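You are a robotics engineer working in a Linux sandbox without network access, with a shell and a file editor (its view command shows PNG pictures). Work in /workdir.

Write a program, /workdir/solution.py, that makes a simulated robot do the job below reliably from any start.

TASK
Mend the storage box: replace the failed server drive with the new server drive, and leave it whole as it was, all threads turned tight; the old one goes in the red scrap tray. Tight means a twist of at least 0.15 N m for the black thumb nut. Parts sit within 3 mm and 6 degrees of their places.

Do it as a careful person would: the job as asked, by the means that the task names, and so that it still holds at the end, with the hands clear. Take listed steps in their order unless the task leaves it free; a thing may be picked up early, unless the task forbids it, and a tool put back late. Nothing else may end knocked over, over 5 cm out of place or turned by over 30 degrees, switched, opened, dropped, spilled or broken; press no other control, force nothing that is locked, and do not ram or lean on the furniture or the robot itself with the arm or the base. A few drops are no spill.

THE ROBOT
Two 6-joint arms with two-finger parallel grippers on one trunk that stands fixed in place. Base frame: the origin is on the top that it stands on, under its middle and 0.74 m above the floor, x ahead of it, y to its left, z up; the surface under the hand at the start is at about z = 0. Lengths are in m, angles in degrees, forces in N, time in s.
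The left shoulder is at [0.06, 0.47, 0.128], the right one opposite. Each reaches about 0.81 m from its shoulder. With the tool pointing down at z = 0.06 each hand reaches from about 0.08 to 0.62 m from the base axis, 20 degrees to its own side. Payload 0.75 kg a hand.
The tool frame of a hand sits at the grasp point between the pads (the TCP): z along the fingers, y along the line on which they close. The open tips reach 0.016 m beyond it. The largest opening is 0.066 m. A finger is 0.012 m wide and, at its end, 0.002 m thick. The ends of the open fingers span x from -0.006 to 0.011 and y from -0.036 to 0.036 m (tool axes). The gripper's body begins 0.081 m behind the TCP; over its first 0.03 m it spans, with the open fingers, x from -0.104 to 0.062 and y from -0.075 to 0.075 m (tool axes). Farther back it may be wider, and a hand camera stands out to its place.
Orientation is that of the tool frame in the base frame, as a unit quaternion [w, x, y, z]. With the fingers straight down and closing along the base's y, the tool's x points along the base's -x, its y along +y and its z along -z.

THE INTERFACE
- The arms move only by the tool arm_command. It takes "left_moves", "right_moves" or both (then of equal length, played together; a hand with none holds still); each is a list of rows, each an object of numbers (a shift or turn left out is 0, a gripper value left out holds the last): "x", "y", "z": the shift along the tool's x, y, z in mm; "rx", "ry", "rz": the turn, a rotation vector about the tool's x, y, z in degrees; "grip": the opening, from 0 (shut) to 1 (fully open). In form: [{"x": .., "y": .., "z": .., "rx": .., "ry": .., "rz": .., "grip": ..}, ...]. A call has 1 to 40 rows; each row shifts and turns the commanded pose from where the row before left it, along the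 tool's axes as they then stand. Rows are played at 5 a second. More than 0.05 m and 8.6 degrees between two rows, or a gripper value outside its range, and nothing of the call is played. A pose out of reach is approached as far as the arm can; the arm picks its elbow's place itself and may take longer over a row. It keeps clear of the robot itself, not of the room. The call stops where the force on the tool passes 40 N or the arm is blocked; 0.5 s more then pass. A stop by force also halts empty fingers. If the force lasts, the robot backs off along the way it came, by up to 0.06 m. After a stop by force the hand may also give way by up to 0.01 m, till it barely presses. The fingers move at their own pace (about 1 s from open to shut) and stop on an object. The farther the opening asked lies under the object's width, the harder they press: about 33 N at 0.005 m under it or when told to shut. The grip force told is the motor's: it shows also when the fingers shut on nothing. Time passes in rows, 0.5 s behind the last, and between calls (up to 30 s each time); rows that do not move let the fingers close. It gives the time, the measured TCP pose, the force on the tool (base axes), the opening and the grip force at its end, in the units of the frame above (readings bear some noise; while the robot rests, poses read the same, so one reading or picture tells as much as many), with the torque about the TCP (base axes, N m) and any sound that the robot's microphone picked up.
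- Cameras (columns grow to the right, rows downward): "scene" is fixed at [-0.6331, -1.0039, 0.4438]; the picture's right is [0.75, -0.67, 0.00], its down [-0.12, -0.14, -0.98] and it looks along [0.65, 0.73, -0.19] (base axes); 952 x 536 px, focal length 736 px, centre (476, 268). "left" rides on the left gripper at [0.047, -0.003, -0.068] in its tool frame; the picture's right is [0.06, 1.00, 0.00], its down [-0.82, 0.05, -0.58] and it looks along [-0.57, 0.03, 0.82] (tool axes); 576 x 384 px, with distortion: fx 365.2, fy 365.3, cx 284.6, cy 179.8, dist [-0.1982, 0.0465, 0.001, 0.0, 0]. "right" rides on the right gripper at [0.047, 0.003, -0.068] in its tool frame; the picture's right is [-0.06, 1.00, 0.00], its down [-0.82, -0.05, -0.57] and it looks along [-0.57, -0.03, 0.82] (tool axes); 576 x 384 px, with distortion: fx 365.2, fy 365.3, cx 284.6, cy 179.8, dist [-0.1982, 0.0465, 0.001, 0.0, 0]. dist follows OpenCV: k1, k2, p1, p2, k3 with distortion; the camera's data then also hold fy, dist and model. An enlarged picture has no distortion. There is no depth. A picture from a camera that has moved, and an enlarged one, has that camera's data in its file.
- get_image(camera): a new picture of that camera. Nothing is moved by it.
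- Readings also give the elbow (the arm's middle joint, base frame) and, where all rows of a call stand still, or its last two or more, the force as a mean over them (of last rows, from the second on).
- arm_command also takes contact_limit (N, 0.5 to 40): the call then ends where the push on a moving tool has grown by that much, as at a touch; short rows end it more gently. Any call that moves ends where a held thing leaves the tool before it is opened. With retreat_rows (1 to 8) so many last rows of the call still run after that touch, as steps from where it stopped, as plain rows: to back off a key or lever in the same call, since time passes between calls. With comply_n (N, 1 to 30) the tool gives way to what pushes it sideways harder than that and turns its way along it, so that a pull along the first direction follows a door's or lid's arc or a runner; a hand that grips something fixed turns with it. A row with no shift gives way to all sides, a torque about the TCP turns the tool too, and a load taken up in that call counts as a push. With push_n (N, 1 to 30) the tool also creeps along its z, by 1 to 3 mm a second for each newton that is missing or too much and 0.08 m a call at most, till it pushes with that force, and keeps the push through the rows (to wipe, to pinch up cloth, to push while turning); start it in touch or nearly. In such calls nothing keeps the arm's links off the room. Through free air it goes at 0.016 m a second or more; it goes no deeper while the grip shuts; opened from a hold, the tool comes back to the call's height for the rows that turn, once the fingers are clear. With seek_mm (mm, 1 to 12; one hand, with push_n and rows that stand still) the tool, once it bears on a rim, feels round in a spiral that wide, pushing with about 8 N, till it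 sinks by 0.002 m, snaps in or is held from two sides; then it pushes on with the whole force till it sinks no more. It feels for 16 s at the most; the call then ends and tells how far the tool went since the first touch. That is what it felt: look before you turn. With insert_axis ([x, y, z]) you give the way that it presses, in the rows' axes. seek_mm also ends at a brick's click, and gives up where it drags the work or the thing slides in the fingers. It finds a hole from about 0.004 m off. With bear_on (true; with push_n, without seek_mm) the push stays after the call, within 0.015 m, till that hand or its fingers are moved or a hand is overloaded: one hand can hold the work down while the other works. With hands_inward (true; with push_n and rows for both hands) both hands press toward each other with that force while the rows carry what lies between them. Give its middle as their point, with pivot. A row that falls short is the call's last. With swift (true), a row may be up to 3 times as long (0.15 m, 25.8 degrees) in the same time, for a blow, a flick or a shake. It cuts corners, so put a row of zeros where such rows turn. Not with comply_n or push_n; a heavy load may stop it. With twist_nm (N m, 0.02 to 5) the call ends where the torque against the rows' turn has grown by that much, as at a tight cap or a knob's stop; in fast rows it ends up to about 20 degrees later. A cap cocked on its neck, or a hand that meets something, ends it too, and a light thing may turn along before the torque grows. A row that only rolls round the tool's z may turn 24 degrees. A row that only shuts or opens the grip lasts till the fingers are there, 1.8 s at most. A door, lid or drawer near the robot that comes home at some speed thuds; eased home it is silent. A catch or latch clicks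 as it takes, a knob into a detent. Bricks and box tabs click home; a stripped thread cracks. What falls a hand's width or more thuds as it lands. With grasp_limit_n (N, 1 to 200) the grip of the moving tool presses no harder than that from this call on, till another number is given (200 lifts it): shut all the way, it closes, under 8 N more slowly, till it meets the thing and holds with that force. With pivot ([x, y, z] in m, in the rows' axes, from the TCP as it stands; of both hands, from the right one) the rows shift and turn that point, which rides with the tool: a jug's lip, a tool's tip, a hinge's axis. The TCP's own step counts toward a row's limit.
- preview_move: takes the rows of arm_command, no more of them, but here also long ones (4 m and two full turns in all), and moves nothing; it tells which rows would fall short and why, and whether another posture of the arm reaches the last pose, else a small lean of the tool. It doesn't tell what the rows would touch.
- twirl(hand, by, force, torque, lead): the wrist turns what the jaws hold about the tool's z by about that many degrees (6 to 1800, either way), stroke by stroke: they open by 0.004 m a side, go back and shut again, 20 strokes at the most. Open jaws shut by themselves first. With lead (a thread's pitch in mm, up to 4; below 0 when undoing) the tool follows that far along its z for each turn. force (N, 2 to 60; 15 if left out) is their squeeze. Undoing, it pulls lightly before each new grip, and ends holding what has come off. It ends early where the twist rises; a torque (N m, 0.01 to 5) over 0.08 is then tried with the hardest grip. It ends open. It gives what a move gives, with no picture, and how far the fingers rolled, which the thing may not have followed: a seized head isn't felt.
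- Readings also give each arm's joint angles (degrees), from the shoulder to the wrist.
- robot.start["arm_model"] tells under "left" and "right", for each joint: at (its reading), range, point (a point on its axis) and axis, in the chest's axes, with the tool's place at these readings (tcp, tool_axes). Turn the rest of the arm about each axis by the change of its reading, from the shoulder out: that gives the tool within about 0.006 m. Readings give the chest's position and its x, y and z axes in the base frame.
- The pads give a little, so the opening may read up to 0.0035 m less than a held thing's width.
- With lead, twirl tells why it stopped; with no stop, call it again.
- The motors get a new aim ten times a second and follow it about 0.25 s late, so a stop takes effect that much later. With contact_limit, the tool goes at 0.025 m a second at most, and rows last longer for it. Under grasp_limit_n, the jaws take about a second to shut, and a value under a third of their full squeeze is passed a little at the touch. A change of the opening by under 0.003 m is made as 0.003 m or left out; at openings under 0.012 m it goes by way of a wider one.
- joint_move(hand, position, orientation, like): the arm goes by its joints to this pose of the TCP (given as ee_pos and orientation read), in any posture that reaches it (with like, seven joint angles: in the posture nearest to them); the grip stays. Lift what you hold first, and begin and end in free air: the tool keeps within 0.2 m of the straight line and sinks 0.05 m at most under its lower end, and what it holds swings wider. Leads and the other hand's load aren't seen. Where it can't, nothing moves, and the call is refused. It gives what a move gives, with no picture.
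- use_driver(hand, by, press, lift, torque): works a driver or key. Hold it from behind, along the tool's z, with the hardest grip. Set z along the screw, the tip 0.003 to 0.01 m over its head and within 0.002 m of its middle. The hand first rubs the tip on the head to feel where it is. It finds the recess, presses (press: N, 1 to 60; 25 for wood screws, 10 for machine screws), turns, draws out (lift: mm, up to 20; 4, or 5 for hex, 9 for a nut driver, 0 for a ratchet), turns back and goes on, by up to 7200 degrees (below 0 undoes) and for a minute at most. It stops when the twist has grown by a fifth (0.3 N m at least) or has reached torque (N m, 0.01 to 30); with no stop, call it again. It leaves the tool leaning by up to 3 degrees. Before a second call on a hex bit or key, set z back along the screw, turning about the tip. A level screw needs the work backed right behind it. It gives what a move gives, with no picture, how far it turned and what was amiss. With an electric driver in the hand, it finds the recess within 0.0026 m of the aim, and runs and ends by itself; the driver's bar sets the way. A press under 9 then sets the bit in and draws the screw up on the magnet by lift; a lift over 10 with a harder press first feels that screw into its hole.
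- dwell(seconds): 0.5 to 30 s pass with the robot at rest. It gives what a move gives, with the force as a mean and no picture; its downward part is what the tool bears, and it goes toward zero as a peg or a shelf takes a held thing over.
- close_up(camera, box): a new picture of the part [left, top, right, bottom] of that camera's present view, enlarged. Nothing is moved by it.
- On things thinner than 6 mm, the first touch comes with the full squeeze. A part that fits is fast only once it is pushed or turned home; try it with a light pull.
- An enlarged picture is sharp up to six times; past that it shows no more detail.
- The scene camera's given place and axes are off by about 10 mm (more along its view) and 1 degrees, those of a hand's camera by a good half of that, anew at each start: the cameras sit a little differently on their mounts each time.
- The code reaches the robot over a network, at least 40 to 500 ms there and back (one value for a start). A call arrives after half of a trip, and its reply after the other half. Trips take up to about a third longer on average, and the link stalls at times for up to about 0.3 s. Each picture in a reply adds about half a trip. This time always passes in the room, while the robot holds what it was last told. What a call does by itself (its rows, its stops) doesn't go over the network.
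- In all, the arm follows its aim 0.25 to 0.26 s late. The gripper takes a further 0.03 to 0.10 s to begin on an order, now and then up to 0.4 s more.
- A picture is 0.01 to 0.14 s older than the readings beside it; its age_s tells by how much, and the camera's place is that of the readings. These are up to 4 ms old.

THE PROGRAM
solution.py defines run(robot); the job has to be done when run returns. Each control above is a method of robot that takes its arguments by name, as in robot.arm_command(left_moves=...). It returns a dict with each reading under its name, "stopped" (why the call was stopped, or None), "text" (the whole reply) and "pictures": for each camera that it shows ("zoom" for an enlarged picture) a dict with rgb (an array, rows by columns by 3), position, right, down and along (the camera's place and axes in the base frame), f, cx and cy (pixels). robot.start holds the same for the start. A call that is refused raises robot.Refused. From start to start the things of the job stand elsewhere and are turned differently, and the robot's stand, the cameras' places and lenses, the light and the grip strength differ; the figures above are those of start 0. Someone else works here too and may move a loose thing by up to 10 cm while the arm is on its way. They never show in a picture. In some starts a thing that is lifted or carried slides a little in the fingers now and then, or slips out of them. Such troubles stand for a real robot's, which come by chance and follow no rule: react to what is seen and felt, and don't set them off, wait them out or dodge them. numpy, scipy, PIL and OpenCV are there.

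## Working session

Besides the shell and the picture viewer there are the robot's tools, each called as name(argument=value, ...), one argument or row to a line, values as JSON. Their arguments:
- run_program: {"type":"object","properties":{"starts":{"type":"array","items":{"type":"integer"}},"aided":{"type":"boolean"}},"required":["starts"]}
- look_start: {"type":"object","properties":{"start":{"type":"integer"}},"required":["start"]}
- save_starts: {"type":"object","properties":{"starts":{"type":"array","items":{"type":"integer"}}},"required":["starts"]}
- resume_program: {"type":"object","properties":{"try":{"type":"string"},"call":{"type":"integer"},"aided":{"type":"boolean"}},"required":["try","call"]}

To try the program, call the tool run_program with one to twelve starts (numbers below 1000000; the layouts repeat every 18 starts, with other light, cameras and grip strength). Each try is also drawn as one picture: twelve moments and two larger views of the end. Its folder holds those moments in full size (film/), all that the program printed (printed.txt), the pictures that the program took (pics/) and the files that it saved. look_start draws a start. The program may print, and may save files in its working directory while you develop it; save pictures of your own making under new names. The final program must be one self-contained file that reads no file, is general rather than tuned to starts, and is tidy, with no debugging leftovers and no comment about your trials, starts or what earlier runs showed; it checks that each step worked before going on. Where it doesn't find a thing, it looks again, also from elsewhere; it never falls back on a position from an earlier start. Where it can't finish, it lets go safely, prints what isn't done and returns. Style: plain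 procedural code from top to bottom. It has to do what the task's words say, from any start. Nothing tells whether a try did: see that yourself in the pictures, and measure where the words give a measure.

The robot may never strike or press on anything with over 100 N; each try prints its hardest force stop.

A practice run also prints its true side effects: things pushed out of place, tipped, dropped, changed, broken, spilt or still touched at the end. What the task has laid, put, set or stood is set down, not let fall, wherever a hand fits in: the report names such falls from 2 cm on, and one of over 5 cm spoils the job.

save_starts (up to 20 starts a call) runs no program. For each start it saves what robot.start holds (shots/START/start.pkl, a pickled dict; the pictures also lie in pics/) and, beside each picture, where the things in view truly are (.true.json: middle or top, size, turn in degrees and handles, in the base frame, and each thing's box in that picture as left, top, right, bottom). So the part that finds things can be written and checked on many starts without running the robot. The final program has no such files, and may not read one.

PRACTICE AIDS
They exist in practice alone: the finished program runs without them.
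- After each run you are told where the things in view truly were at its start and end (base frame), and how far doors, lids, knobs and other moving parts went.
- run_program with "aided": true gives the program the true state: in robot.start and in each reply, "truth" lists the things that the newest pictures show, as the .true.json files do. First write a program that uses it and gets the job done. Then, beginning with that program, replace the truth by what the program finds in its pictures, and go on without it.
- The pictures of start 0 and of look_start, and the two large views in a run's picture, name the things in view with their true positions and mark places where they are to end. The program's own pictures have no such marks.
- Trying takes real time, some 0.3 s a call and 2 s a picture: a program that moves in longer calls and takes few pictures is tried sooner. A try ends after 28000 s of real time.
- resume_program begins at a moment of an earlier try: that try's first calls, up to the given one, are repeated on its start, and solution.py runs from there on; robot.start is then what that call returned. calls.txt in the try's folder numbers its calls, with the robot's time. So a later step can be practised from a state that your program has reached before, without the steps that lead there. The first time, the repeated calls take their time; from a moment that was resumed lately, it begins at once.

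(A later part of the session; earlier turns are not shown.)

```bash
cd /workdir/dev; cat p9_job.py devaid.py core.py stub.py build.py t_sum.py t_ease.py t_map.py
```

```text
def get_ready():
    """Raise the hands, and learn how each camera sees its own fingers."""
    for hand in SIDE:
        line(hand, raised(where(hand), max(0.32 - where(hand)[2, 3], 0.005)))
        swing(hand, [rest_pose(hand)])
        for opening in (0.03, FULL_OPENING):
            set_grip(hand, opening)
            pic = picture(hand)
            see_fingers(pic)
        if pic["rgb"].mean((0, 1)).max() < 15:
            raise Trouble("the %s camera shows nothing" % hand)
        S[hand]["lens"] = dict(pic, hidden=finger_mask(pic, pic["eye"] @ where(hand), FULL_OPENING))
        S[hand]["black"] = np.median(pic["rgb"][S[hand]["lens"]["hidden"] > 0], 0).astype(np.float32)


def find_things():
    """Find the box, the tray and the new drive, and map what else stands on the table."""
    put("chassis", flat(9, 9, -90), FIXED)
    for name in ("hood",) + NUTS:
        put(name, SEAT[name], SEATED, "chassis")
    pics, missing = [], {"chassis": 0, "tray": 0, "new drive": 0.004}
    for shift in (0, 0.04, -0.04):
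        pics += survey(shift)
        missing = {name: foot for name, foot in missing.items() if not identify(name, pics, (foot,))}
        if not missing:
            break
    else:
        raise Trouble("can't find: " + ", ".join(missing))
    put("holder", raised(where("new drive"), -0.004), FIXED)
    S["heights"] = survey_heights(pics, {"chassis": 0.04, "tray": 0.02, "holder": 0.03})
    for hand in nearer_hands("new drive") * 2:
        label = dark_share("new drive", -1, pics) - dark_share("new drive", 1, pics)
        if abs(label) > 0.25:
            break
        pics += look_at(hand, "new drive", pics, 20)
    put("new drive", where("new drive") @ flat(0, 0, 180 * (label < 0)), [3, 3, 0.5, 0.5, 0.5, 2])
    close = []
    for hand in ["left"] * 3 + ["right"] * 3:
        for pic in look_at(hand, "chassis", close):
            see(pic, "chassis", 0.7)
            close.append(pic)


def uncover(*names):
    for name in names:
        put(name, SEAT[name], SEATED, "chassis")


def free_hands():
    """Set down whatever a hand still holds, and draw both hands back."""
    for hand in sorted(SIDE, key=lambda hand: len(riders(hand))):
        for name in riders(hand):
            lay_aside(hand, name)
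        if S[hand]["width"] < 0.06:
            set_grip(hand, S[hand]["width"] + 0.008)
        park(hand)


STEPS = [("getting ready", get_ready), ("finding the things", find_things),
         ("undoing the left nut", unscrew, "left nut"), ("undoing the right nut", unscrew, "right nut"),
         ("taking off the hood", take_off, "hood"), ("", uncover, "bridge", "bar", *BAYS),
         ("taking off the fan bridge", take_off, "bridge"), ("taking off the clamp bar", take_off, "bar"),
         ("finding the failed drive", find_failed_drive), ("scrapping the failed drive", scrap_old_drive),
         ("fitting the new drive", fit_new_drive), ("putting on the clamp bar", put_on, "bar"),
         ("putting on the fan bridge", put_on, "bridge"), ("putting on the hood", put_on, "hood"),
         ("tightening the left nut", screw_on, "left nut"), ("tightening the right nut", screw_on, "right nut"),
         ("drawing back the hands", free_hands)]


def attempt(step, *args):
    """Do a step, starting it over with free hands after a trouble; tells whether it got done."""
    for again in range(4):
        try:
            if again:
                free_hands()
            step(*args)
            return True
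        except (Trouble, S["robot"].Refused) as trouble:
            print("Trouble:", trouble)
    return False


def run(robot):
    begin(robot)
    for k, (title, step, *args) in enumerate(STEPS):
        if not attempt(step, *args):
            attempt(free_hands)
            print("Not done:", ", ".join(title for title, *_ in STEPS[k:] if title))
            return
    print("The box is mended.")
np.set_printoptions(precision=1,suppress=True,linewidth=200)
import traceback
DEV=dict(n=0,calls=0,truth={},base='',time=0,depth=0,live=False)
def trace(*a):
    if DEV['live']:
        with open('trace.txt','a') as f: print(' '*DEV['depth']+'',*a,file=f)
    else: print(*a)
class Spy:
    def __init__(s,r): s.r=r; s.start=r.start; s.Refused=r.Refused; note_truth(r.start); DEV['live']=True
    def __getattr__(s,k):
        f=getattr(s.r,k)
        def g(**kw):
            r=f(**kw); DEV['calls']+=1; note_truth(r)
            if 'time' in r:
                DEV['time']=r['time']
                extra=r['text'].split('chest axes')[1].split('\n',1)[1:]
                if r.get('stopped'): trace('[%d STOPPED] %s'%(DEV['calls'],r['stopped']))
                if extra and 'mean' not in extra[0][:40] and 'head pan' not in extra[0][:40] or extra and 'heard' in extra[0]: trace('[%d %s] %s'%(DEV['calls'],k,extra[0].replace('\n',' | ')[:330]))
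            return r
        return g
def note_truth(r):
    if r.get('truth'): DEV['truth']=r['truth']
HEAVY=('robot','reply','heights')
def state(full=False):
    st={k:v for k,v in S.items() if k not in(('robot','reply') if full else HEAVY)}
    for h in SIDE:
        if h in st and not full: st[h]={k:v for k,v in st[h].items() if k!='lens'}
        elif h in st and 'lens' in st[h]: st[h]=dict(st[h],lens={k:v for k,v in st[h]['lens'].items() if k not in('channels','colours','fits')})
    return copy.deepcopy(st)
def checkpoint(tag):
    take_reply(S['robot'].dwell(seconds=0.5))
    pickle.dump((state(True),dict(DEV)),open('ck_%d.pkl'%DEV['calls'],'wb')); trace('CHECKPOINT',tag,'call',DEV['calls'],'time',DEV['time'])
def restore(robot,run,call):
    st,dv=pickle.load(open('/workdir/runs/%s/ck_%d.pkl'%(run,call),'rb')); S.clear(); S.update(st); DEV.update(dv); DEV['n']=0; DEV['calls']=call; DEV['depth']=0
    if robot is not None: S['robot']=Spy(robot); take_reply(robot.start)
    else: DEV['live']=False
_picture=picture
def picture(hand,box=None):
    pic=_picture(hand,box); DEV['n']+=1; pic['n']=DEV['n']
    p={k:v for k,v in pic.items() if k not in('rgb','hidden','colours','channels')}; p['png']=cv2.imencode('.png',pic['rgb'])[1]
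    pickle.dump((p,state(),DEV['truth']),open('pic%03d.pkl'%DEV['n'],'wb')); return pic
def loadpic(run,n,keep_state=False):
    p,st,tr=pickle.load(open('/workdir/runs/%s/pic%03d.pkl'%(run,n),'rb')); p['rgb']=cv2.imdecode(p.pop('png'),1)
    if not keep_state: S.clear(); S.update(st); DEV['truth']=tr
    p['hidden']=finger_mask(p,inv(where(p['hand']+' camera'))@where(p['hand']),st[p['hand']]['width']); return p
_match=match
def match(*a):
    DEV['last']=f=_match(*a); return f
_measure=measure
def measure(pic,name,edges_at,centre,least):
    T=inv(where(pic['hand']+' camera'))@where(name); r=_measure(pic,name,edges_at,centre,least); f=DEV['last']
    if f is None: trace('pic',pic.get('n'),name,'no edges')
    else:
        trace('pic',pic.get('n'),pic['hand'][0],name,'%.2f n%d'%(f['score'],f['count']),offset(T,f['pose'],centre),'' if r else 'REJECTED')
        pic.setdefault('fits',{})[name]=f
        if DEV['live']: cv2.imwrite('fit%03d.jpg'%pic['n'],overlay(pic)[:,:,::-1])
    return r
def overlay(pic,sc=1,g=1):
    im=cv2.resize((255*(pic['rgb']/255.)**g).astype(np.uint8),None,fx=sc,fy=sc,interpolation=cv2.INTER_CUBIC)
    for f in pic.get('fits',{}).values():
        for u,ok in zip(f['pixels'],f['good']):
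            cv2.circle(im,tuple(int(a) for a in np.round(((u+.5)*sc-.5)*4)),3,(0,255,0) if ok else (255,0,255),-1,cv2.LINE_AA,2)
    return im
def truth(name):
    return [t for t in DEV['truth'] if name in t['name'] and 'centre' in t]
def spread(name):
    k=S['block'][name]; return np.sqrt(S['P'][k,k])
def brief(a):
    if isinstance(a,np.ndarray) and a.shape==(4,4): return '(%.0f %.0f %.0f y%.0f t%.0f)'%(*a[:3,3]*1000,heading(a),np.degrees(np.arccos(min(1,abs(a[2,2])))))
    if isinstance(a,(str,bool,int,np.bool_)) or a is None: return str(a)
    if isinstance(a,float): return '%.4g'%a
    if isinstance(a,tuple) and len(a)<4: return ' '.join(map(brief,a))
    if isinstance(a,np.ndarray) and a.size<7: return str(a)
    return '.'
def logged(name,after=None):
    f=globals()[name]
    def g(*a,**k):
        if not DEV['live']: return f(*a,**k)
        if not after: trace('>',name,*map(brief,a),'#%d'%DEV['calls'])
        DEV['depth']+=1
        try: r=f(*a,**k)
        finally: DEV['depth']-=1
        if after: trace('=',name,*[brief(x) for x in a[:2]],'->',brief(r),after(*a),'#%d'%DEV['calls'])
        return r
    globals()[name]=g
def feel(h): return 'F%s w%.1f'%(np.array(S['reply'][h+'_contact_force']),S[h]['width']*1000)
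for _n in 'locate pick set_down fetch watch reach_for let_go confirm_seat identify survey free_hands start_nut'.split(): logged(_n)
logged('travel',lambda h,T,*a:str(gap(where(h),T)[:3])+' '+feel(h))
logged('line',lambda h,T,*a:str(gap(where(h),T)[:3])+' '+feel(h))
logged('settle',lambda h,G,*a:str(gap(where(h),G())))
logged('feel_about',lambda h,T,*a:str(gap(where(h),T))+' '+feel(h))
logged('comes_off',lambda h:feel(h))
logged('close_on',lambda h,n:feel(h))
logged('choose_grasp',lambda *a:'')
logged('free_spot',lambda *a:'')
logged('check_hold',lambda n,*a:'off seat '+str(off_seat(n)) if n in S['seat'] else '')
def save_ck(): pickle.dump((state(True),dict(DEV)),open('ck_%d.pkl'%DEV['calls'],'wb'))
def wrap_step(k,title,step):
    def g(*args):
        trace('==== STEP',k,title,'#%d t%.0f'%(DEV['calls'],DEV['time'])); DEV['step']=k
        try: step(*args)
        except (Trouble,S['robot'].Refused) as e:
            print('step',k,'#%d'%DEV['calls'],end=' '); trace('TROUBLE',e); compare('trouble'); save_ck(); raise
        if title: compare('step'); save_ck(); trace('CHECKPOINT call',DEV['calls'])
    return g
STEPS=[(t,wrap_step(k,t,f),*a) for k,(t,f,*a) in enumerate(STEPS)]
job=run
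def run_steps(first=0,last=99):
    for title,step,*args in STEPS[first:last]:
        if not attempt(step,*args): return print('gave up',title)

TRUE={'chassis':('chassis',.0785),'hood':('hood',.056),'bridge':('bridge',.009),'bar':('clamp bar',.007),'tray':('tray',.0175),'old drive':('failed',.05),'new drive':('new server',.05),'left nut':('thumb',.0075),'right nut':('thumb',.0075)}
def compare(tag):
    r=S['robot'].get_image(camera='scene'); cv2.imwrite('scene%04d_%s.jpg'%(DEV['calls'],tag),r['pictures']['scene']['rgb'][:,:,::-1]); out=[]
    for n,(key,z) in TRUE.items():
        if n in S['parts'] and truth(key):
            c=apply(where(n),[0,0,z]); t=min(truth(key),key=lambda t:np.linalg.norm(t['centre']-c)); d=(c-t['centre'])*1000
            out.append('%s%s%s'%(n,np.round(d).astype(int),' TILT%d'%t['tilt'] if t['tilt']>3 else '')+(' at %s'%t['centre'] if np.abs(d).max()>14 else ''))
    trace('TRUTH',tag,' '.join(out))
# development loader: all pN files in one namespace, plus logging and checkpoints
import glob as _g, pickle, os, sys, time, copy
for _f in sorted(_g.glob('/workdir/dev/p[0-9]_*.py')): exec(compile(open(_f).read(),_f,'exec'))
exec(compile(open('/workdir/dev/devaid.py').read(),'devaid.py','exec'))
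import sys; sys.path.insert(0,'/workdir/dev')
from core import *
def run(robot):
    job(Spy(robot))
import glob,re,sys
s=''.join(open(f).read() for f in sorted(glob.glob('/workdir/dev/p[0-9]_*.py')))
s=''.join(l for l in s.splitlines(True) if not re.match(r'\s*trace\(',l))
s=re.sub(r'\n{4,}','\n\n\n',s)
open(sys.argv[1] if len(sys.argv)>1 else '/workdir/solution.py','w').write(s); print(len(s.splitlines()),'lines')
# summary of runs: troubles, stops, wiggles, twists, worst truth errors
import sys,re,glob
for d in sorted(sum([glob.glob('/workdir/runs/%s*'%a) for a in sys.argv[1:]],[])):
    try: L=open(d+'/trace.txt').read().split('\n')
    except Exception: continue
    out=[]; st=None; feels={}; tw={}; push=[]; stops=[]; rej=0
    for l in L:
        m=re.search(r'==== STEP (\d+)',l)
        if m: st=int(m.group(1))
        if 'feel_about' in l: feels[st]=feels.get(st,0)+1
        if re.match(r'\s*twist',l): a=l.split(); tw.setdefault(st,[]).append('%s:%s:%s'%(a[3],a[4],a[6]))
        if re.match(r'\s*push',l): push.append(l.split()[1])
        if 'STOPPED' in l and 'changed by as much' not in l: stops.append('s%d %s'%(st,re.sub(r'stopped in row|; the comm.*','',l.strip())[:90]))
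        if 'TROUBLE' in l: out.append('s%d %s'%(st,l.strip()[8:70]))
    print(d.split('/')[-1],'feels',{k:v for k,v in feels.items() if v>1 or k>13},'push',push[-1:],'tw',[' '.join(v[-3:]) for v in tw.values()])
    for s in stops+out: print('     ',s)
import sys; sys.path.insert(0,'/workdir/dev')
from core import *
run,call=sys.argv[1].split(':'); restore(None,run,int(call)); name=sys.argv[2]; maps=obstacles(name)
for tag,pose in [('here',where(name))]+([('seat',seat_of(name))] if name in S['seat'] else []):
  for hand in SIDE:
    for hold,lean in holds(name):
        T=pose@hold; ib=abs(pose[2,3]-0.002)>0.01; q=inverse(hand,T); r=room(hand,q,maps[int(ib)]); k=r.argmin()
        if margin(hand,T)>-5: print(tag,hand,brief(hold),'margin %.0f lifted %.0f room %.0f'%(margin(hand,T),margin(hand,raised(T,GRIP[name]['lift'] if ib else .04)),r.min()*1000), GRIPPER_POINTS[k]*1000 if k<len(GRIPPER_POINTS) else 'forearm')
# usage: t_map.py run:call ...
import sys; sys.path.insert(0,'/workdir/dev')
from core import *
def mapimg(extra=None):
    m=terrain(0); im=cv2.applyColorMap(np.clip(m/0.28*255,0,255).astype(np.uint8),cv2.COLORMAP_JET); im[m==0]=(230,230,230)
    im=cv2.resize(im,None,fx=2,fy=2,interpolation=0)
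    px=lambda p:tuple(int(a) for a in np.round((np.asarray(p)[:2]-AREA[0])/CELL*2))
    for h in SIDE:
        for r in (0.26,0.56): cv2.circle(im,px(shoulder(h)),int(r/CELL*2),(0,0,0),1)
    if extra: extra(im,px)
    return im[::-1].copy()
if __name__=='__main__':
    ims=[]
    for a in sys.argv[1:]:
        run,call=a.split(':'); restore(None,run,int(call)); ims.append(mapimg()); cv2.putText(ims[-1],a,(100,20),0,0.5,(0,0,0))
    cv2.imwrite('/workdir/pics/a.png',np.hstack(ims))
```

```bash
cd /workdir; for s in 9 11 15 16; do ls runs/037_start$s/ck_* | xargs -n1 basename | tr '\n' ' '; echo; done; grep -n "TROUBLE\|STEP" runs/037_start9/trace.txt | tail -12; grep -n "TROUBLE" runs/037_start1[156]/trace.txt
```

```text
ck_13.pkl ck_167.pkl ck_254.pkl ck_279.pkl ck_310.pkl ck_337.pkl ck_345.pkl ck_407.pkl ck_447.pkl ck_486.pkl ck_525.pkl ck_565.pkl ck_705.pkl ck_733.pkl ck_737.pkl ck_741.pkl ck_745.pkl ck_749.pkl ck_77.pkl 
ck_13.pkl ck_157.pkl ck_232.pkl ck_257.pkl ck_280.pkl ck_306.pkl ck_310.pkl ck_343.pkl ck_379.pkl ck_384.pkl ck_390.pkl ck_396.pkl ck_402.pkl ck_77.pkl 
ck_13.pkl ck_160.pkl ck_245.pkl ck_272.pkl ck_304.pkl ck_332.pkl ck_336.pkl ck_367.pkl ck_403.pkl ck_412.pkl ck_423.pkl ck_428.pkl ck_434.pkl ck_77.pkl 
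ck_13.pkl ck_156.pkl ck_231.pkl ck_256.pkl ck_285.pkl ck_312.pkl ck_316.pkl ck_347.pkl ck_388.pkl ck_429.pkl ck_464.pkl ck_498.pkl ck_503.pkl ck_507.pkl ck_621.pkl ck_674.pkl ck_725.pkl ck_77.pkl ck_776.pkl ck_827.pkl 
671: ==== STEP 13 putting on the hood #525 t1106
735: ==== STEP 14 tightening the left nut #565 t1185
850: TROUBLE the fingers have come off the left nut
855: ==== STEP 14 tightening the left nut #708 t1441
884: ==== STEP 15 tightening the right nut #733 t1479
894: TROUBLE the right nut is out of reach
898: ==== STEP 15 tightening the right nut #738 t1499
907: TROUBLE the right nut is out of reach
911: ==== STEP 15 tightening the right nut #742 t1513
920: TROUBLE the right nut is out of reach
924: ==== STEP 15 tightening the right nut #746 t1529
933: TROUBLE the right nut is out of reach
runs/037_start11/trace.txt:499: TROUBLE the bar is out of reach
runs/037_start11/trace.txt:511: TROUBLE the bar is out of reach
runs/037_start11/trace.txt:523: TROUBLE the bar is out of reach
runs/037_start11/trace.txt:535: TROUBLE the bar is out of reach
runs/037_start15/trace.txt:528: TROUBLE the bar isn't where it was
runs/037_start15/trace.txt:553: TROUBLE the bar is out of reach
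runs/037_start15/trace.txt:566: TROUBLE the bar is out of reach
runs/037_start15/trace.txt:580: TROUBLE the bar is out of reach
runs/037_start16/trace.txt:691: TROUBLE the left nut is out of reach
runs/037_start16/trace.txt:704: TROUBLE the left nut is out of reach
runs/037_start16/trace.txt:830: TROUBLE the right nut is out of reach
runs/037_start16/trace.txt:844: TROUBLE the right nut can't be found
runs/037_start16/trace.txt:868: TROUBLE the right nut is out of reach
runs/037_start16/trace.txt:892: TROUBLE the right nut is out of reach
```

```bash
cd /workdir; python3 dev/t_map.py 037_start9:737 037_start11:384 037_start15:423 037_start16:503 037_start16:674; sed -n 884,897p runs/037_start9/trace.txt | cut -c1-250; python3 dev/t_ease.py 037_start9:737 "right nut" | grep here; python3 dev/t_ease.py 037_start11:384 "bar";  python3 dev/t_ease.py 037_start15:423 "bar"
```

```text
 ==== STEP 15 tightening the right nut #733 t1479
 > start_nut right nut #733
  > fetch right nut . #733
   = choose_grasp right nut (350 -130 0 y0 t0) -> None  #733
   > locate right nut None #733
    = travel left (260 460 320 y177 t0) -> None [-0.7  3.5 -2.5] F[1.3 1.2 2. ] w65.5 #734
    = travel right (364 -139 173 y-20 t15) -> None [ 0.6 -0.7 -5. ] F[-0.5  0.2 -0.7] w65.7 #735
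    pic 153 r right nut 0.75 n35 [-0.8  1.3  0.1  0.   0.  -0. ] 
   = choose_grasp right nut (350 -129 0 y0 t0) -> None  #736
   = choose_grasp right nut (350 -129 0 y0 t0) -> None  #736
 TROUBLE the right nut is out of reach
 TRUTH trouble chassis[-3  0  0] hood[-3  0 -1] tray[-3  0 -1] old drive[-2  1  0] left nut[-3  0  1] right nut[-2 -1  0]
 > free_hands #737
  = travel right (260 -460 320 y-177 t0) -> None [-3.7 -1.5 -0.7] F[-1.2 -0.1 -1.4] w65.7 #738
here right (0 0 20 y180 t0) margin 39 lifted 43 room -77 [ 80.  25. -55.]
here right (0 0 20 y-150 t0) margin 39 lifted 43 room -51 [ 62.  75. -81.]
here right (0 0 20 y-120 t0) margin 39 lifted 43 room -51 [ 62.  75. -81.]
here right (0 0 20 y-90 t0) margin 39 lifted 43 room -51 [-48.7  75.  -81. ]
here right (0 0 20 y-60 t0) margin 39 lifted 43 room -80 [-104.   75.  -81.]
here right (0 0 20 y-30 t0) margin 39 lifted 43 room -51 [-104.   75.  -81.]
here right (0 0 20 y-0 t0) margin 39 lifted 40 room -51 [-104.   50.  -81.]
here right (0 0 20 y30 t0) margin 10 lifted 10 room -51 [-104.  -75.  -81.]
here right (0 0 20 y60 t0) margin 2 lifted 2 room -51 [-104.  -75.  -81.]
here right (0 0 20 y90 t0) margin 32 lifted 32 room -51 [ 34.3 -75.  -81. ]
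here right (0 0 20 y120 t0) margin 39 lifted 43 room -51 [ 62. -75. -81.]
here right (0 0 20 y150 t0) margin 39 lifted 43 room -77 [ 80. -25. -55.]
here left (0 0 18 y180 t0) margin 29 lifted 29 room -16 [-14.  54.   0.]
here left (0 0 18 y-0 t0) margin 29 lifted 29 room -16 [ 14. -54.   0.]
here left (0 0 18 y180 t10) margin 25 lifted 25 room -18 [14. 54.  0.]
here left (0 0 18 y-0 t10) margin 31 lifted 33 room -18 [ 14. -54.   0.]
here left (0 0 18 y180 t10) margin 31 lifted 33 room -18 [-14.  54.   0.]
here left (0 0 18 y-0 t10) margin 25 lifted 25 room -18 [-14. -54.   0.]
here right (0 0 18 y180 t0) margin 27 lifted 27 room -16 [-14.  54.   0.]
here right (0 0 18 y-0 t0) margin 27 lifted 27 room -16 [ 14. -54.   0.]
here right (0 0 18 y180 t10) margin 23 lifted 23 room -18 [14. 54.  0.]
here right (0 0 18 y-0 t10) margin 27 lifted 30 room -18 [ 14. -54.   0.]
here right (0 0 18 y180 t10) margin 27 lifted 30 room -18 [-14.  54.   0.]
here right (0 0 18 y-0 t10) margin 23 lifted 23 room -18 [-14. -54.   0.]
seat right (0 0 18 y180 t0) margin 26 lifted 26 room 211 [-104.  -75.  -81.]
seat right (0 0 18 y-0 t0) margin 26 lifted 26 room 195 [ 62.  75. -81.]
seat right (0 0 18 y180 t10) margin 21 lifted 21 room 207 [-76.3 -75.  -81. ]
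seat right (0 0 18 y-0 t10) margin 32 lifted 32 room 206 forearm
seat right (0 0 18 y180 t10) margin 32 lifted 32 room 166 [-104.  -75.  -81.]
seat right (0 0 18 y-0 t10) margin 21 lifted 21 room 226 forearm
here right (0 0 18 y180 t0) margin 38 lifted 42 room -241 [-20.  66. -20.]
here right (0 0 18 y-0 t0) margin 38 lifted 42 room -241 [ 20. -66. -20.]
here right (0 0 18 y180 t10) margin 35 lifted 38 room -238 [-20.  66. -20.]
here right (0 0 18 y-0 t10) margin 41 lifted 45 room -245 [ 20. -66. -20.]
here right (0 0 18 y180 t10) margin 41 lifted 45 room -245 [-20.  66. -20.]
here right (0 0 18 y-0 t10) margin 35 lifted 38 room -238 [ 20. -66. -20.]
seat left (0 0 18 y180 t0) margin 16 lifted -7 room 266 forearm
seat left (0 0 18 y-0 t0) margin 16 lifted -7 room 266 forearm
seat left (0 0 18 y180 t10) margin 29 lifted 17 room 267 forearm
seat left (0 0 18 y-0 t10) margin 29 lifted 17 room 267 forearm
seat right (0 0 18 y-0 t0) margin 30 lifted 30 room 318 forearm
seat right (0 0 18 y-0 t10) margin 29 lifted 29 room 318 forearm
seat right (0 0 18 y-0 t10) margin 29 lifted 19 room 307 forearm
```

View /workdir/pics/a.png

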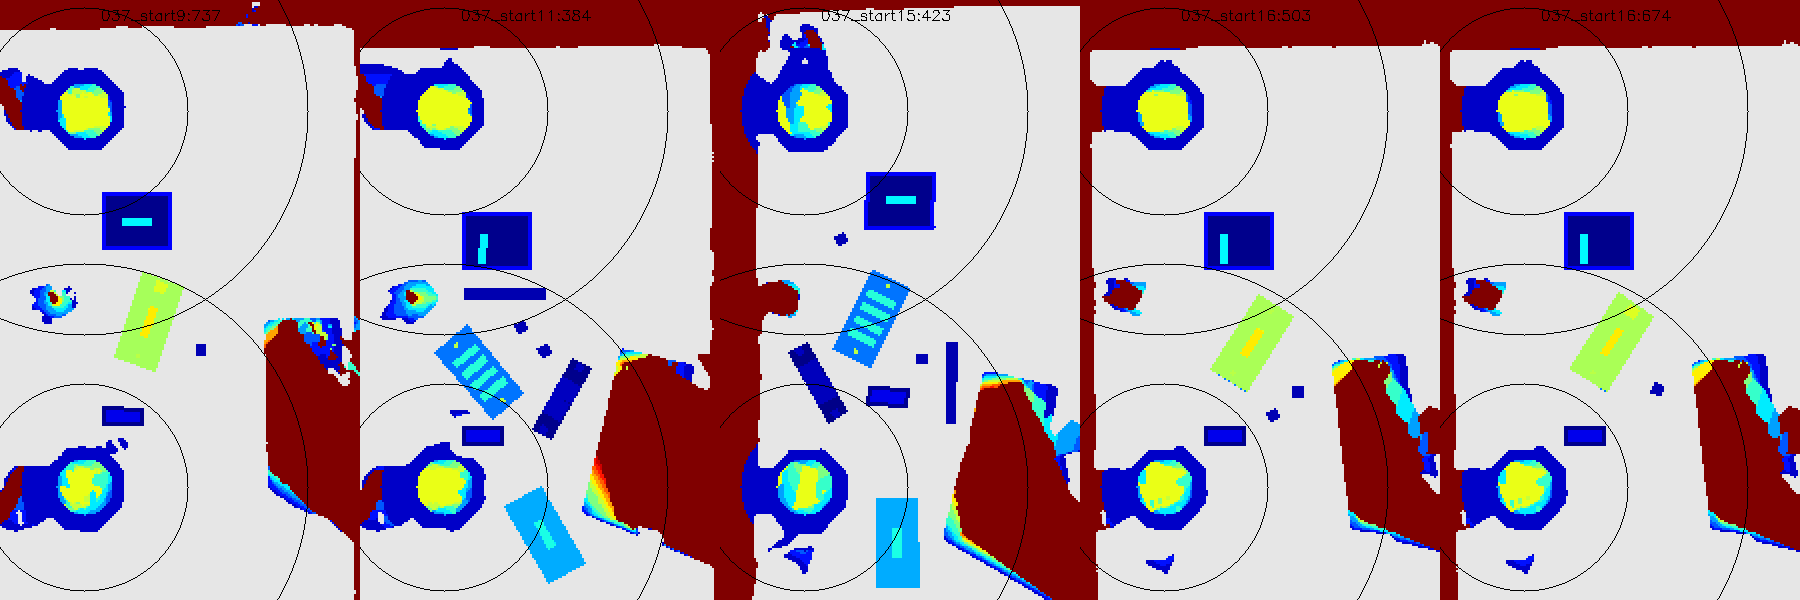

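```bash
cd /workdir; for s in 9 11 15 16; do echo "== $s"; grep -n "free_spot\|TRUTH" runs/037_start$s/trace.txt | grep "free_spot\| at " | cut -c1-260; done
```

```text
== 9
142: = free_spot left left nut -> (350 130 0 y0 t0)  #157
211: = free_spot right right nut -> (350 -130 0 y0 t0)  #243
254: = free_spot right hood -> (330 -310 0 y90 t0)  #269
308: = free_spot right bridge -> (330 -510 0 y180 t0)  #300
355: = free_spot right bar -> (290 -610 0 y0 t0)  #326
417:  = free_spot right old drive -> (90 -50 0 y150 t0)  #363
== 11
149: = free_spot right left nut -> (250 -70 0 y30 t0)  #147
218: = free_spot right right nut -> (310 -130 0 y30 t0)  #222
263: = free_spot right hood -> (310 -590 0 y120 t0)  #247
307: = free_spot right bridge -> (350 -250 0 y-120 t0)  #270
351: = free_spot right bar -> (210 10 0 y0 t0)  #296
425: TRUTH step chassis[ 0  9 -1] hood[-3  0  0] bridge[-3  0  1] bar[-3  0  0] tray[-3  1 -1] old drive[-3  2 -1] new drive[-4  1  0] left nut[-60  60   0] at [0.311, -0.13, 0.008] right nut[-2  1  0]
== 15
166: = free_spot left left nut -> (150 150 0 y30 t0)  #151
234: = free_spot right right nut -> (350 -150 0 y0 t0)  #234
277: = free_spot right hood -> (290 -610 0 y90 t0)  #261
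333: = free_spot right bridge -> (90 -210 0 y120 t0)  #294
349: TRUTH step chassis[3 1 0] hood[-3  1  0] bridge[3 2 0] bar[3 1 0] tray[ 6  0 -1] new drive[9 0 0] left nut[-199  298    0] at [0.349, -0.149, 0.008] right nut[ 3 -1  0]
379: = free_spot right bar -> (430 -110 0 y-90 t0)  #322
393: TRUTH step chassis[ 4  1 -1] hood[-3  1  0] bridge[3 2 0] bar[ 4 -2  0] tray[ 6  0 -1] new drive[9 0 0] left nut[-199  298    0] at [0.349, -0.149, 0.008] right nut[ 3 -1  0]
511: TRUTH step chassis[ 5  0 -1] hood[-3  1  0] bridge[3 1 0] bar[ 4 -2  0] tray[ 4  0 -1] old drive[6 0 0] new drive[5 0 0] left nut[-199  298    0] at [0.349, -0.149, 0.008] right nut[ 3 -1  0]
529: TRUTH trouble chassis[ 4  0 -1] hood[-3  1  0] bridge[3 1 0] bar[ 8 97  1] at [0.422, -0.208, 0.007] tray[ 4  0 -1] old drive[6 0 0] new drive[5 0 0] left nut[-199  298    0] at [0.349, -0.149, 0.008] right nut[ 3 -1  0]
554: TRUTH trouble chassis[ 4  0 -1] hood[-3  1  0] bridge[3 1 0] bar[ 4 -2  0] tray[ 4  0 -1] old drive[5 0 0] new drive[4 0 0] left nut[-199  298    0] at [0.349, -0.149, 0.008] right nut[ 3 -1  0]
567: TRUTH trouble chassis[ 4  0 -1] hood[-3  1  0] bridge[3 1 0] bar[ 3 -2  0] tray[ 4  0 -1] old drive[5 0 0] new drive[4 0 0] left nut[-199  298    0] at [0.349, -0.149, 0.008] right nut[ 3 -1  0]
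581: TRUTH trouble chassis[ 4  0 -1] hood[-3  1  0] bridge[3 1 0] bar[ 3 -2  0] tray[ 4  0 -1] old drive[5 0 0] new drive[4 0 0] left nut[-199  298    0] at [0.349, -0.149, 0.008] right nut[ 3 -1  0]
== 16
130: = free_spot right left nut -> (330 -290 0 y30 t0)  #146
199: = free_spot right right nut -> (390 -230 0 y-90 t0)  #220
242: = free_spot right hood -> (90 -110 0 y60 t0)  #246
293: = free_spot right bridge -> (350 -410 0 y30 t0)  #275
339: = free_spot right bar -> (350 -530 0 y30 t0)  #302
615: TRUTH step chassis[1 2 0] hood[ 6 -1  0] bridge[1 3 0] bar[1 2 0] tray[ 0  2 -1] old drive[ 2  2 -1] new drive[1 2 0] left nut[-59 -60   0] at [0.389, -0.231, 0.008] right nut[ 2 -1  0]
678: TRUTH step chassis[2 0 0] hood[ 3  0 -1] tray[ 1  2 -1] old drive[ 2  2 -1] left nut[-59 -60   0] at [0.389, -0.231, 0.008] right nut[ 2 -1  0]
831: TRUTH trouble chassis[2 1 0] hood[ 3  1 -1] tray[ 1  1 -1] old drive[ 2  2 -1] left nut[3 1 1] right nut[  68 -194 -151] at [0.324, -0.033, 0.158]
845: TRUTH trouble chassis[2 1 0] hood[ 3  1 -1] tray[ 1  1 -1] old drive[ 2  2 -1] left nut[3 1 1] right nut[  68 -194 -151] at [0.324, -0.033, 0.158]
869: TRUTH trouble chassis[2 1 0] hood[ 3  1 -1] tray[ 1  1 -1] old drive[ 2  2 -1] left nut[3 1 1] right nut[  69 -194 -150] at [0.324, -0.033, 0.158]
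893: TRUTH trouble chassis[2 1 0] hood[ 3  1 -1] tray[ 1  1 -1] old drive[ 2  2 -1] left nut[3 1 1] right nut[  69 -194 -150] at [0.324, -0.033, 0.158]
```

```bash
cd /workdir; n=$(grep -n "TROUBLE" runs/037_start12/trace.txt | head -1 | cut -d: -f1); sed -n "$((n-22)),$((n+45))p" runs/037_start12/trace.txt | cut -c1-200; grep -n "TROUBLE" runs/037_start17/trace.txt
```

```text
 TRUTH step chassis[ 3  1 -1] hood[ 3  2 -1] tray[ 0  3 -1] old drive[1 2 0] left nut[245 305   0] at [0.065, -0.193, 0.008] right nut[ 5  1 -1]
 CHECKPOINT call 540
 ==== STEP 14 tightening the left nut #540 t1170
 > start_nut left nut #540
  > fetch left nut . #540
   = choose_grasp left nut (310 112 0 y90 t0) -> left (0 0 20 y180 t0) (149 36 150 y-66 t1)  #540
   > locate left nut left #540
    = travel right (260 -460 320 y-177 t0) -> None [-2.2 -3.3 -4.5] F[-1.2  1.1 -1.3] w65.4 #541
    = travel left (298 124 173 y120 t15) -> None [ 1.8  0.3 -4.9] F[ 1.7 -2.9  0.3] w65.7 #542
    pic 135 l left nut 0.96 n43 [-0.3 -0.4  0.  -0.   0.   0. ] 
   = choose_grasp left nut (310 112 0 y90 t0) -> left (0 0 20 y180 t0) (149 36 150 y-66 t1)  #543
   > pick left left nut (0 0 20 y180 t0) #543
    > reach_for left left nut (0 0 20 y180 t0) #543
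      = line left (310 112 70 y-90 t0) -> None [ 1.6 -2.1  3.7] F[-1.7  2.2  0.6] w39.7 #545
     = travel left (310 112 70 y-90 t0) -> None [ 1.6 -2.1  3.7] F[-1.7  2.2  0.6] w39.7 #545
     pic 136 l left nut 0.86 n58 [ 0.2 -0.4  0.3 -0.  -0.  -0. ] 
     = line left (310 112 42 y-90 t0) -> None [-0.3 -0.2  1.2] F[-1.8  2.5  0.6] w39.7 #547
     = settle left . -> 0.6096 [-0.3 -0.2  1.2 -0.2 -0.   0.4] #547
     pic 137 l left nut 0.74 n63 [-0.2  0.1  0.3 -0.  -0.1 -0. ] 
     = line left (310 112 20 y-90 t0) -> None [1.5 0.5 0.4] F[-0.9  0.5 -0.3] w39.7 #549
     = settle left . -> 0.5705 [ 0.5 -0.5  0.6 -0.2 -0.   0.1] #550
     pic 138 l left nut 0.52 n53 [-0.3 -0.   0.3 -0.  -0.   0. ] REJECTED
 TROUBLE the left nut isn't where it was
 TRUTH trouble chassis[ 3  1 -1] hood[ 3  2 -1] tray[ 0  3 -1] old drive[1 2 0] left nut[2 2 0] right nut[ 5  1 -1]
 > free_hands #552
   = line left (311 111 146 y-90 t0) -> None [-0.   0.5 -2.3] F[-2.   2.1 -1.9] w47.7 #554
  = travel left (260 460 320 y177 t0) -> None [-1.2  2.4 -0.4] F[-0.9 -0.1 -1.2] w65.7 #555
 ==== STEP 14 tightening the left nut #555 t1208
 > start_nut left nut #555
  > fetch left nut . #555
   = choose_grasp left nut (310 112 0 y90 t0) -> left (0 0 20 y180 t0) (149 36 150 y-66 t1)  #555
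   > locate left nut left #555
    = travel left (309 129 173 y80 t15) -> None [ 1.9  0.3 -5.2] F[ 1.9 -3.2  1.4] w65.7 #556
    pic 139 l left nut 0.89 n40 [ 0.1  0.7  0.   0.   0.  -0. ] 
   = choose_grasp left nut (310 112 0 y90 t0) -> left (0 0 20 y180 t0) (149 36 150 y-66 t1)  #557
   > pick left left nut (0 0 20 y180 t0) #557
    > reach_for left left nut (0 0 20 y180 t0) #557
      = line left (310 112 70 y-90 t0) -> None [-0.1  0.   1.6] F[-1.1  1.4 -0.5] w39.7 #559
     = travel left (310 112 70 y-90 t0) -> None [-0.1  0.   1.6] F[-1.1  1.4 -0.5] w39.7 #559
     pic 140 l left nut 0.84 n59 [ 0.1 -0.3  0.2 -0.  -0.  -0. ] 
     = line left (310 112 42 y-90 t0) -> None [0.1 0.1 1.1] F[-0.5  0.7  0.1] w39.7 #561
     = settle left . -> 0.5444 [ 0.1  0.1  1.1 -0.1  0.1 -0.2] #561
     pic 141 l left nut 0.74 n63 [ 0.  -0.4  0.1  0.  -0.1 -0. ] 
     = line left (310 112 20 y-90 t0) -> None [-0.1  0.5  0.9] F[-2.8  2.2 -0.2] w39.7 #563
     = settle left . -> 0.9481 [-0.1  0.5  0.9  0.   0.1 -0.1] #563
     pic 142 l left nut 0.56 n57 [-0.7  0.2  0.2 -0.  -0.1 -0. ] REJECTED
 TROUBLE the left nut isn't where it was
 TRUTH trouble chassis[ 3  1 -1] hood[ 3  2 -2] tray[ 0  3 -1] old drive[1 2 0] left nut[2 2 0] right nut[ 5  1 -1]
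 > free_hands #565
   = line left (310 113 146 y-90 t0) -> None [ 0.7 -0.7 -1.1] F[-0.2 -0.9 -0.5] w47.7 #567
  = travel left (260 460 320 y177 t0) -> None [-3.7  3.4 -1. ] F[-0.6 -0.3 -0.8] w65.7 #568
 ==== STEP 14 tightening the left nut #568 t1238
 > start_nut left nut #568
  > fetch left nut . #568
   = choose_grasp left nut (310 112 0 y90 t0) -> left (0 0 20 y180 t0) (149 36 150 y-66 t1)  #568
   > locate left nut left #568
    = travel left (309 129 173 y80 t15) -> None [ 1.3  0.2 -3.8] F[-0.3  1.8  0. ] w65.7 #569
    pic 143 l left nut 0.88 n39 [ 0.   0.8 -0.   0.   0.  -0. ] 
   = choose_grasp left nut (309 112 0 y90 t0) -> left (0 0 20 y180 t0) (149 36 150 y-66 t1)  #570
   > pick left left nut (0 0 20 y180 t0) #570
    > reach_for left left nut (0 0 20 y180 t0) #570
      = line left (309 112 70 y-90 t0) -> None [ 1.2 -0.7  1.9] F[ 0.6 -0.7  0. ] w39.7 #572
     = travel left (309 112 70 y-90 t0) -> None [ 1.2 -0.7  1.9] F[ 0.6 -0.7  0. ] w39.7 #572
     pic 144 l left nut 0.85 n58 [-0.  -0.9  0.2 -0.  -0.  -0. ] 
     = line left (310 112 42 y-90 t0) -> None [-0.7 -0.1  0.8] F[-2.4  1.9  0. ] w39.7 #574
     = settle left . -> 0.7237 [-0.7 -0.1  0.8 -0.1  0.1  0.1] #574
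     pic 145 l left nut 0.76 n65 [-0.4 -0.  -0.   0.  -0.1 -0. ] 
     = line left (310 112 20 y-90 t0) -> None [-0.4 -0.3  0.5] F[-0.6  0.7  0.5] w39.7 #576
556: TROUBLE the bridge isn't where it was
588: TROUBLE the bridge has slipped out of the fingers
844: TROUBLE the right nut isn't where it was
870: TROUBLE the right nut isn't where it was
896: TROUBLE the right nut isn't where it was
922: TROUBLE the right nut isn't where it was
```

```bash
cd /workdir; cat dev/sh.py | head -30; python3 dev/sh.py 037_start12 137f,138f,138,142f 2 1.5 0.6; sed -n 836,845p runs/037_start17/trace.txt | cut -c1-200
```

```text
# usage: sh.py run n1,n2,... [cols] [scale] [gamma]   (fit overlays if n has an f suffix)
import sys
from core import *
from viz import mosaic
run=sys.argv[1]; L=sys.argv[2].split(','); cols=int(sys.argv[3]) if len(sys.argv)>3 else 3; sc=float(sys.argv[4]) if len(sys.argv)>4 else 1; g=float(sys.argv[5]) if len(sys.argv)>5 else 1
ims=[]
for n in L:
    if n.endswith('f'): im=cv2.imread('/workdir/runs/%s/fit%03d.jpg'%(run,int(n[:-1])))[:,:,::-1]
    elif n.endswith('m'): im=cv2.imread(sorted(__import__('glob').glob('/workdir/runs/%s/film/*'%run))[int(n[:-1])])[:,:,::-1]; im=cv2.resize(im,(576,int(576*im.shape[0]/im.shape[1])))
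    else: im=loadpic(run,int(n))['rgb']
    ims.append((255*(im/255.)**g).astype(np.uint8))
mosaic(ims,cols,sc=sc,labels=L)
     = travel right (251 -250 70 y90 t0) -> None [ 0.   0.9 -0. ] F[1.4 1.  0.4] w39.8 #642
     pic 144 r right nut 0.66 n49 [ 0.4  0.1  0.1  0.  -0.   0. ] 
     = line right (251 -251 42 y90 t0) -> None [-0.7 -0.3  0.2] F[ 0.   0.7 -0.1] w39.8 #644
     = settle right . -> 0.6683 [-0.7 -0.3  0.2 -0.1  0.1  0.2] #644
     pic 145 r right nut 0.65 n59 [ 0.2 -0.2  0.  -0.  -0.1  0. ] 
     = line right (251 -251 20 y90 t0) -> None [-0.2 -0.9 -0.2] F[ 0.1  1.7 -1. ] w39.8 #646
     = settle right . -> 0.9421 [-0.2 -0.9 -0.2 -0.   0.   0.4] #646
     pic 146 r right nut 0.47 n53 [ 0.4  0.1  0.1 -0.  -0.  -0. ] REJECTED
 TROUBLE the right nut isn't where it was
 TRUTH trouble chassis[ 2 -1 -1] hood[ 2 -1 -1] tray[-3 -2 -1] old drive[-2 -2  0] left nut[ 2 -1  0] right nut[-1 -2  0]
```

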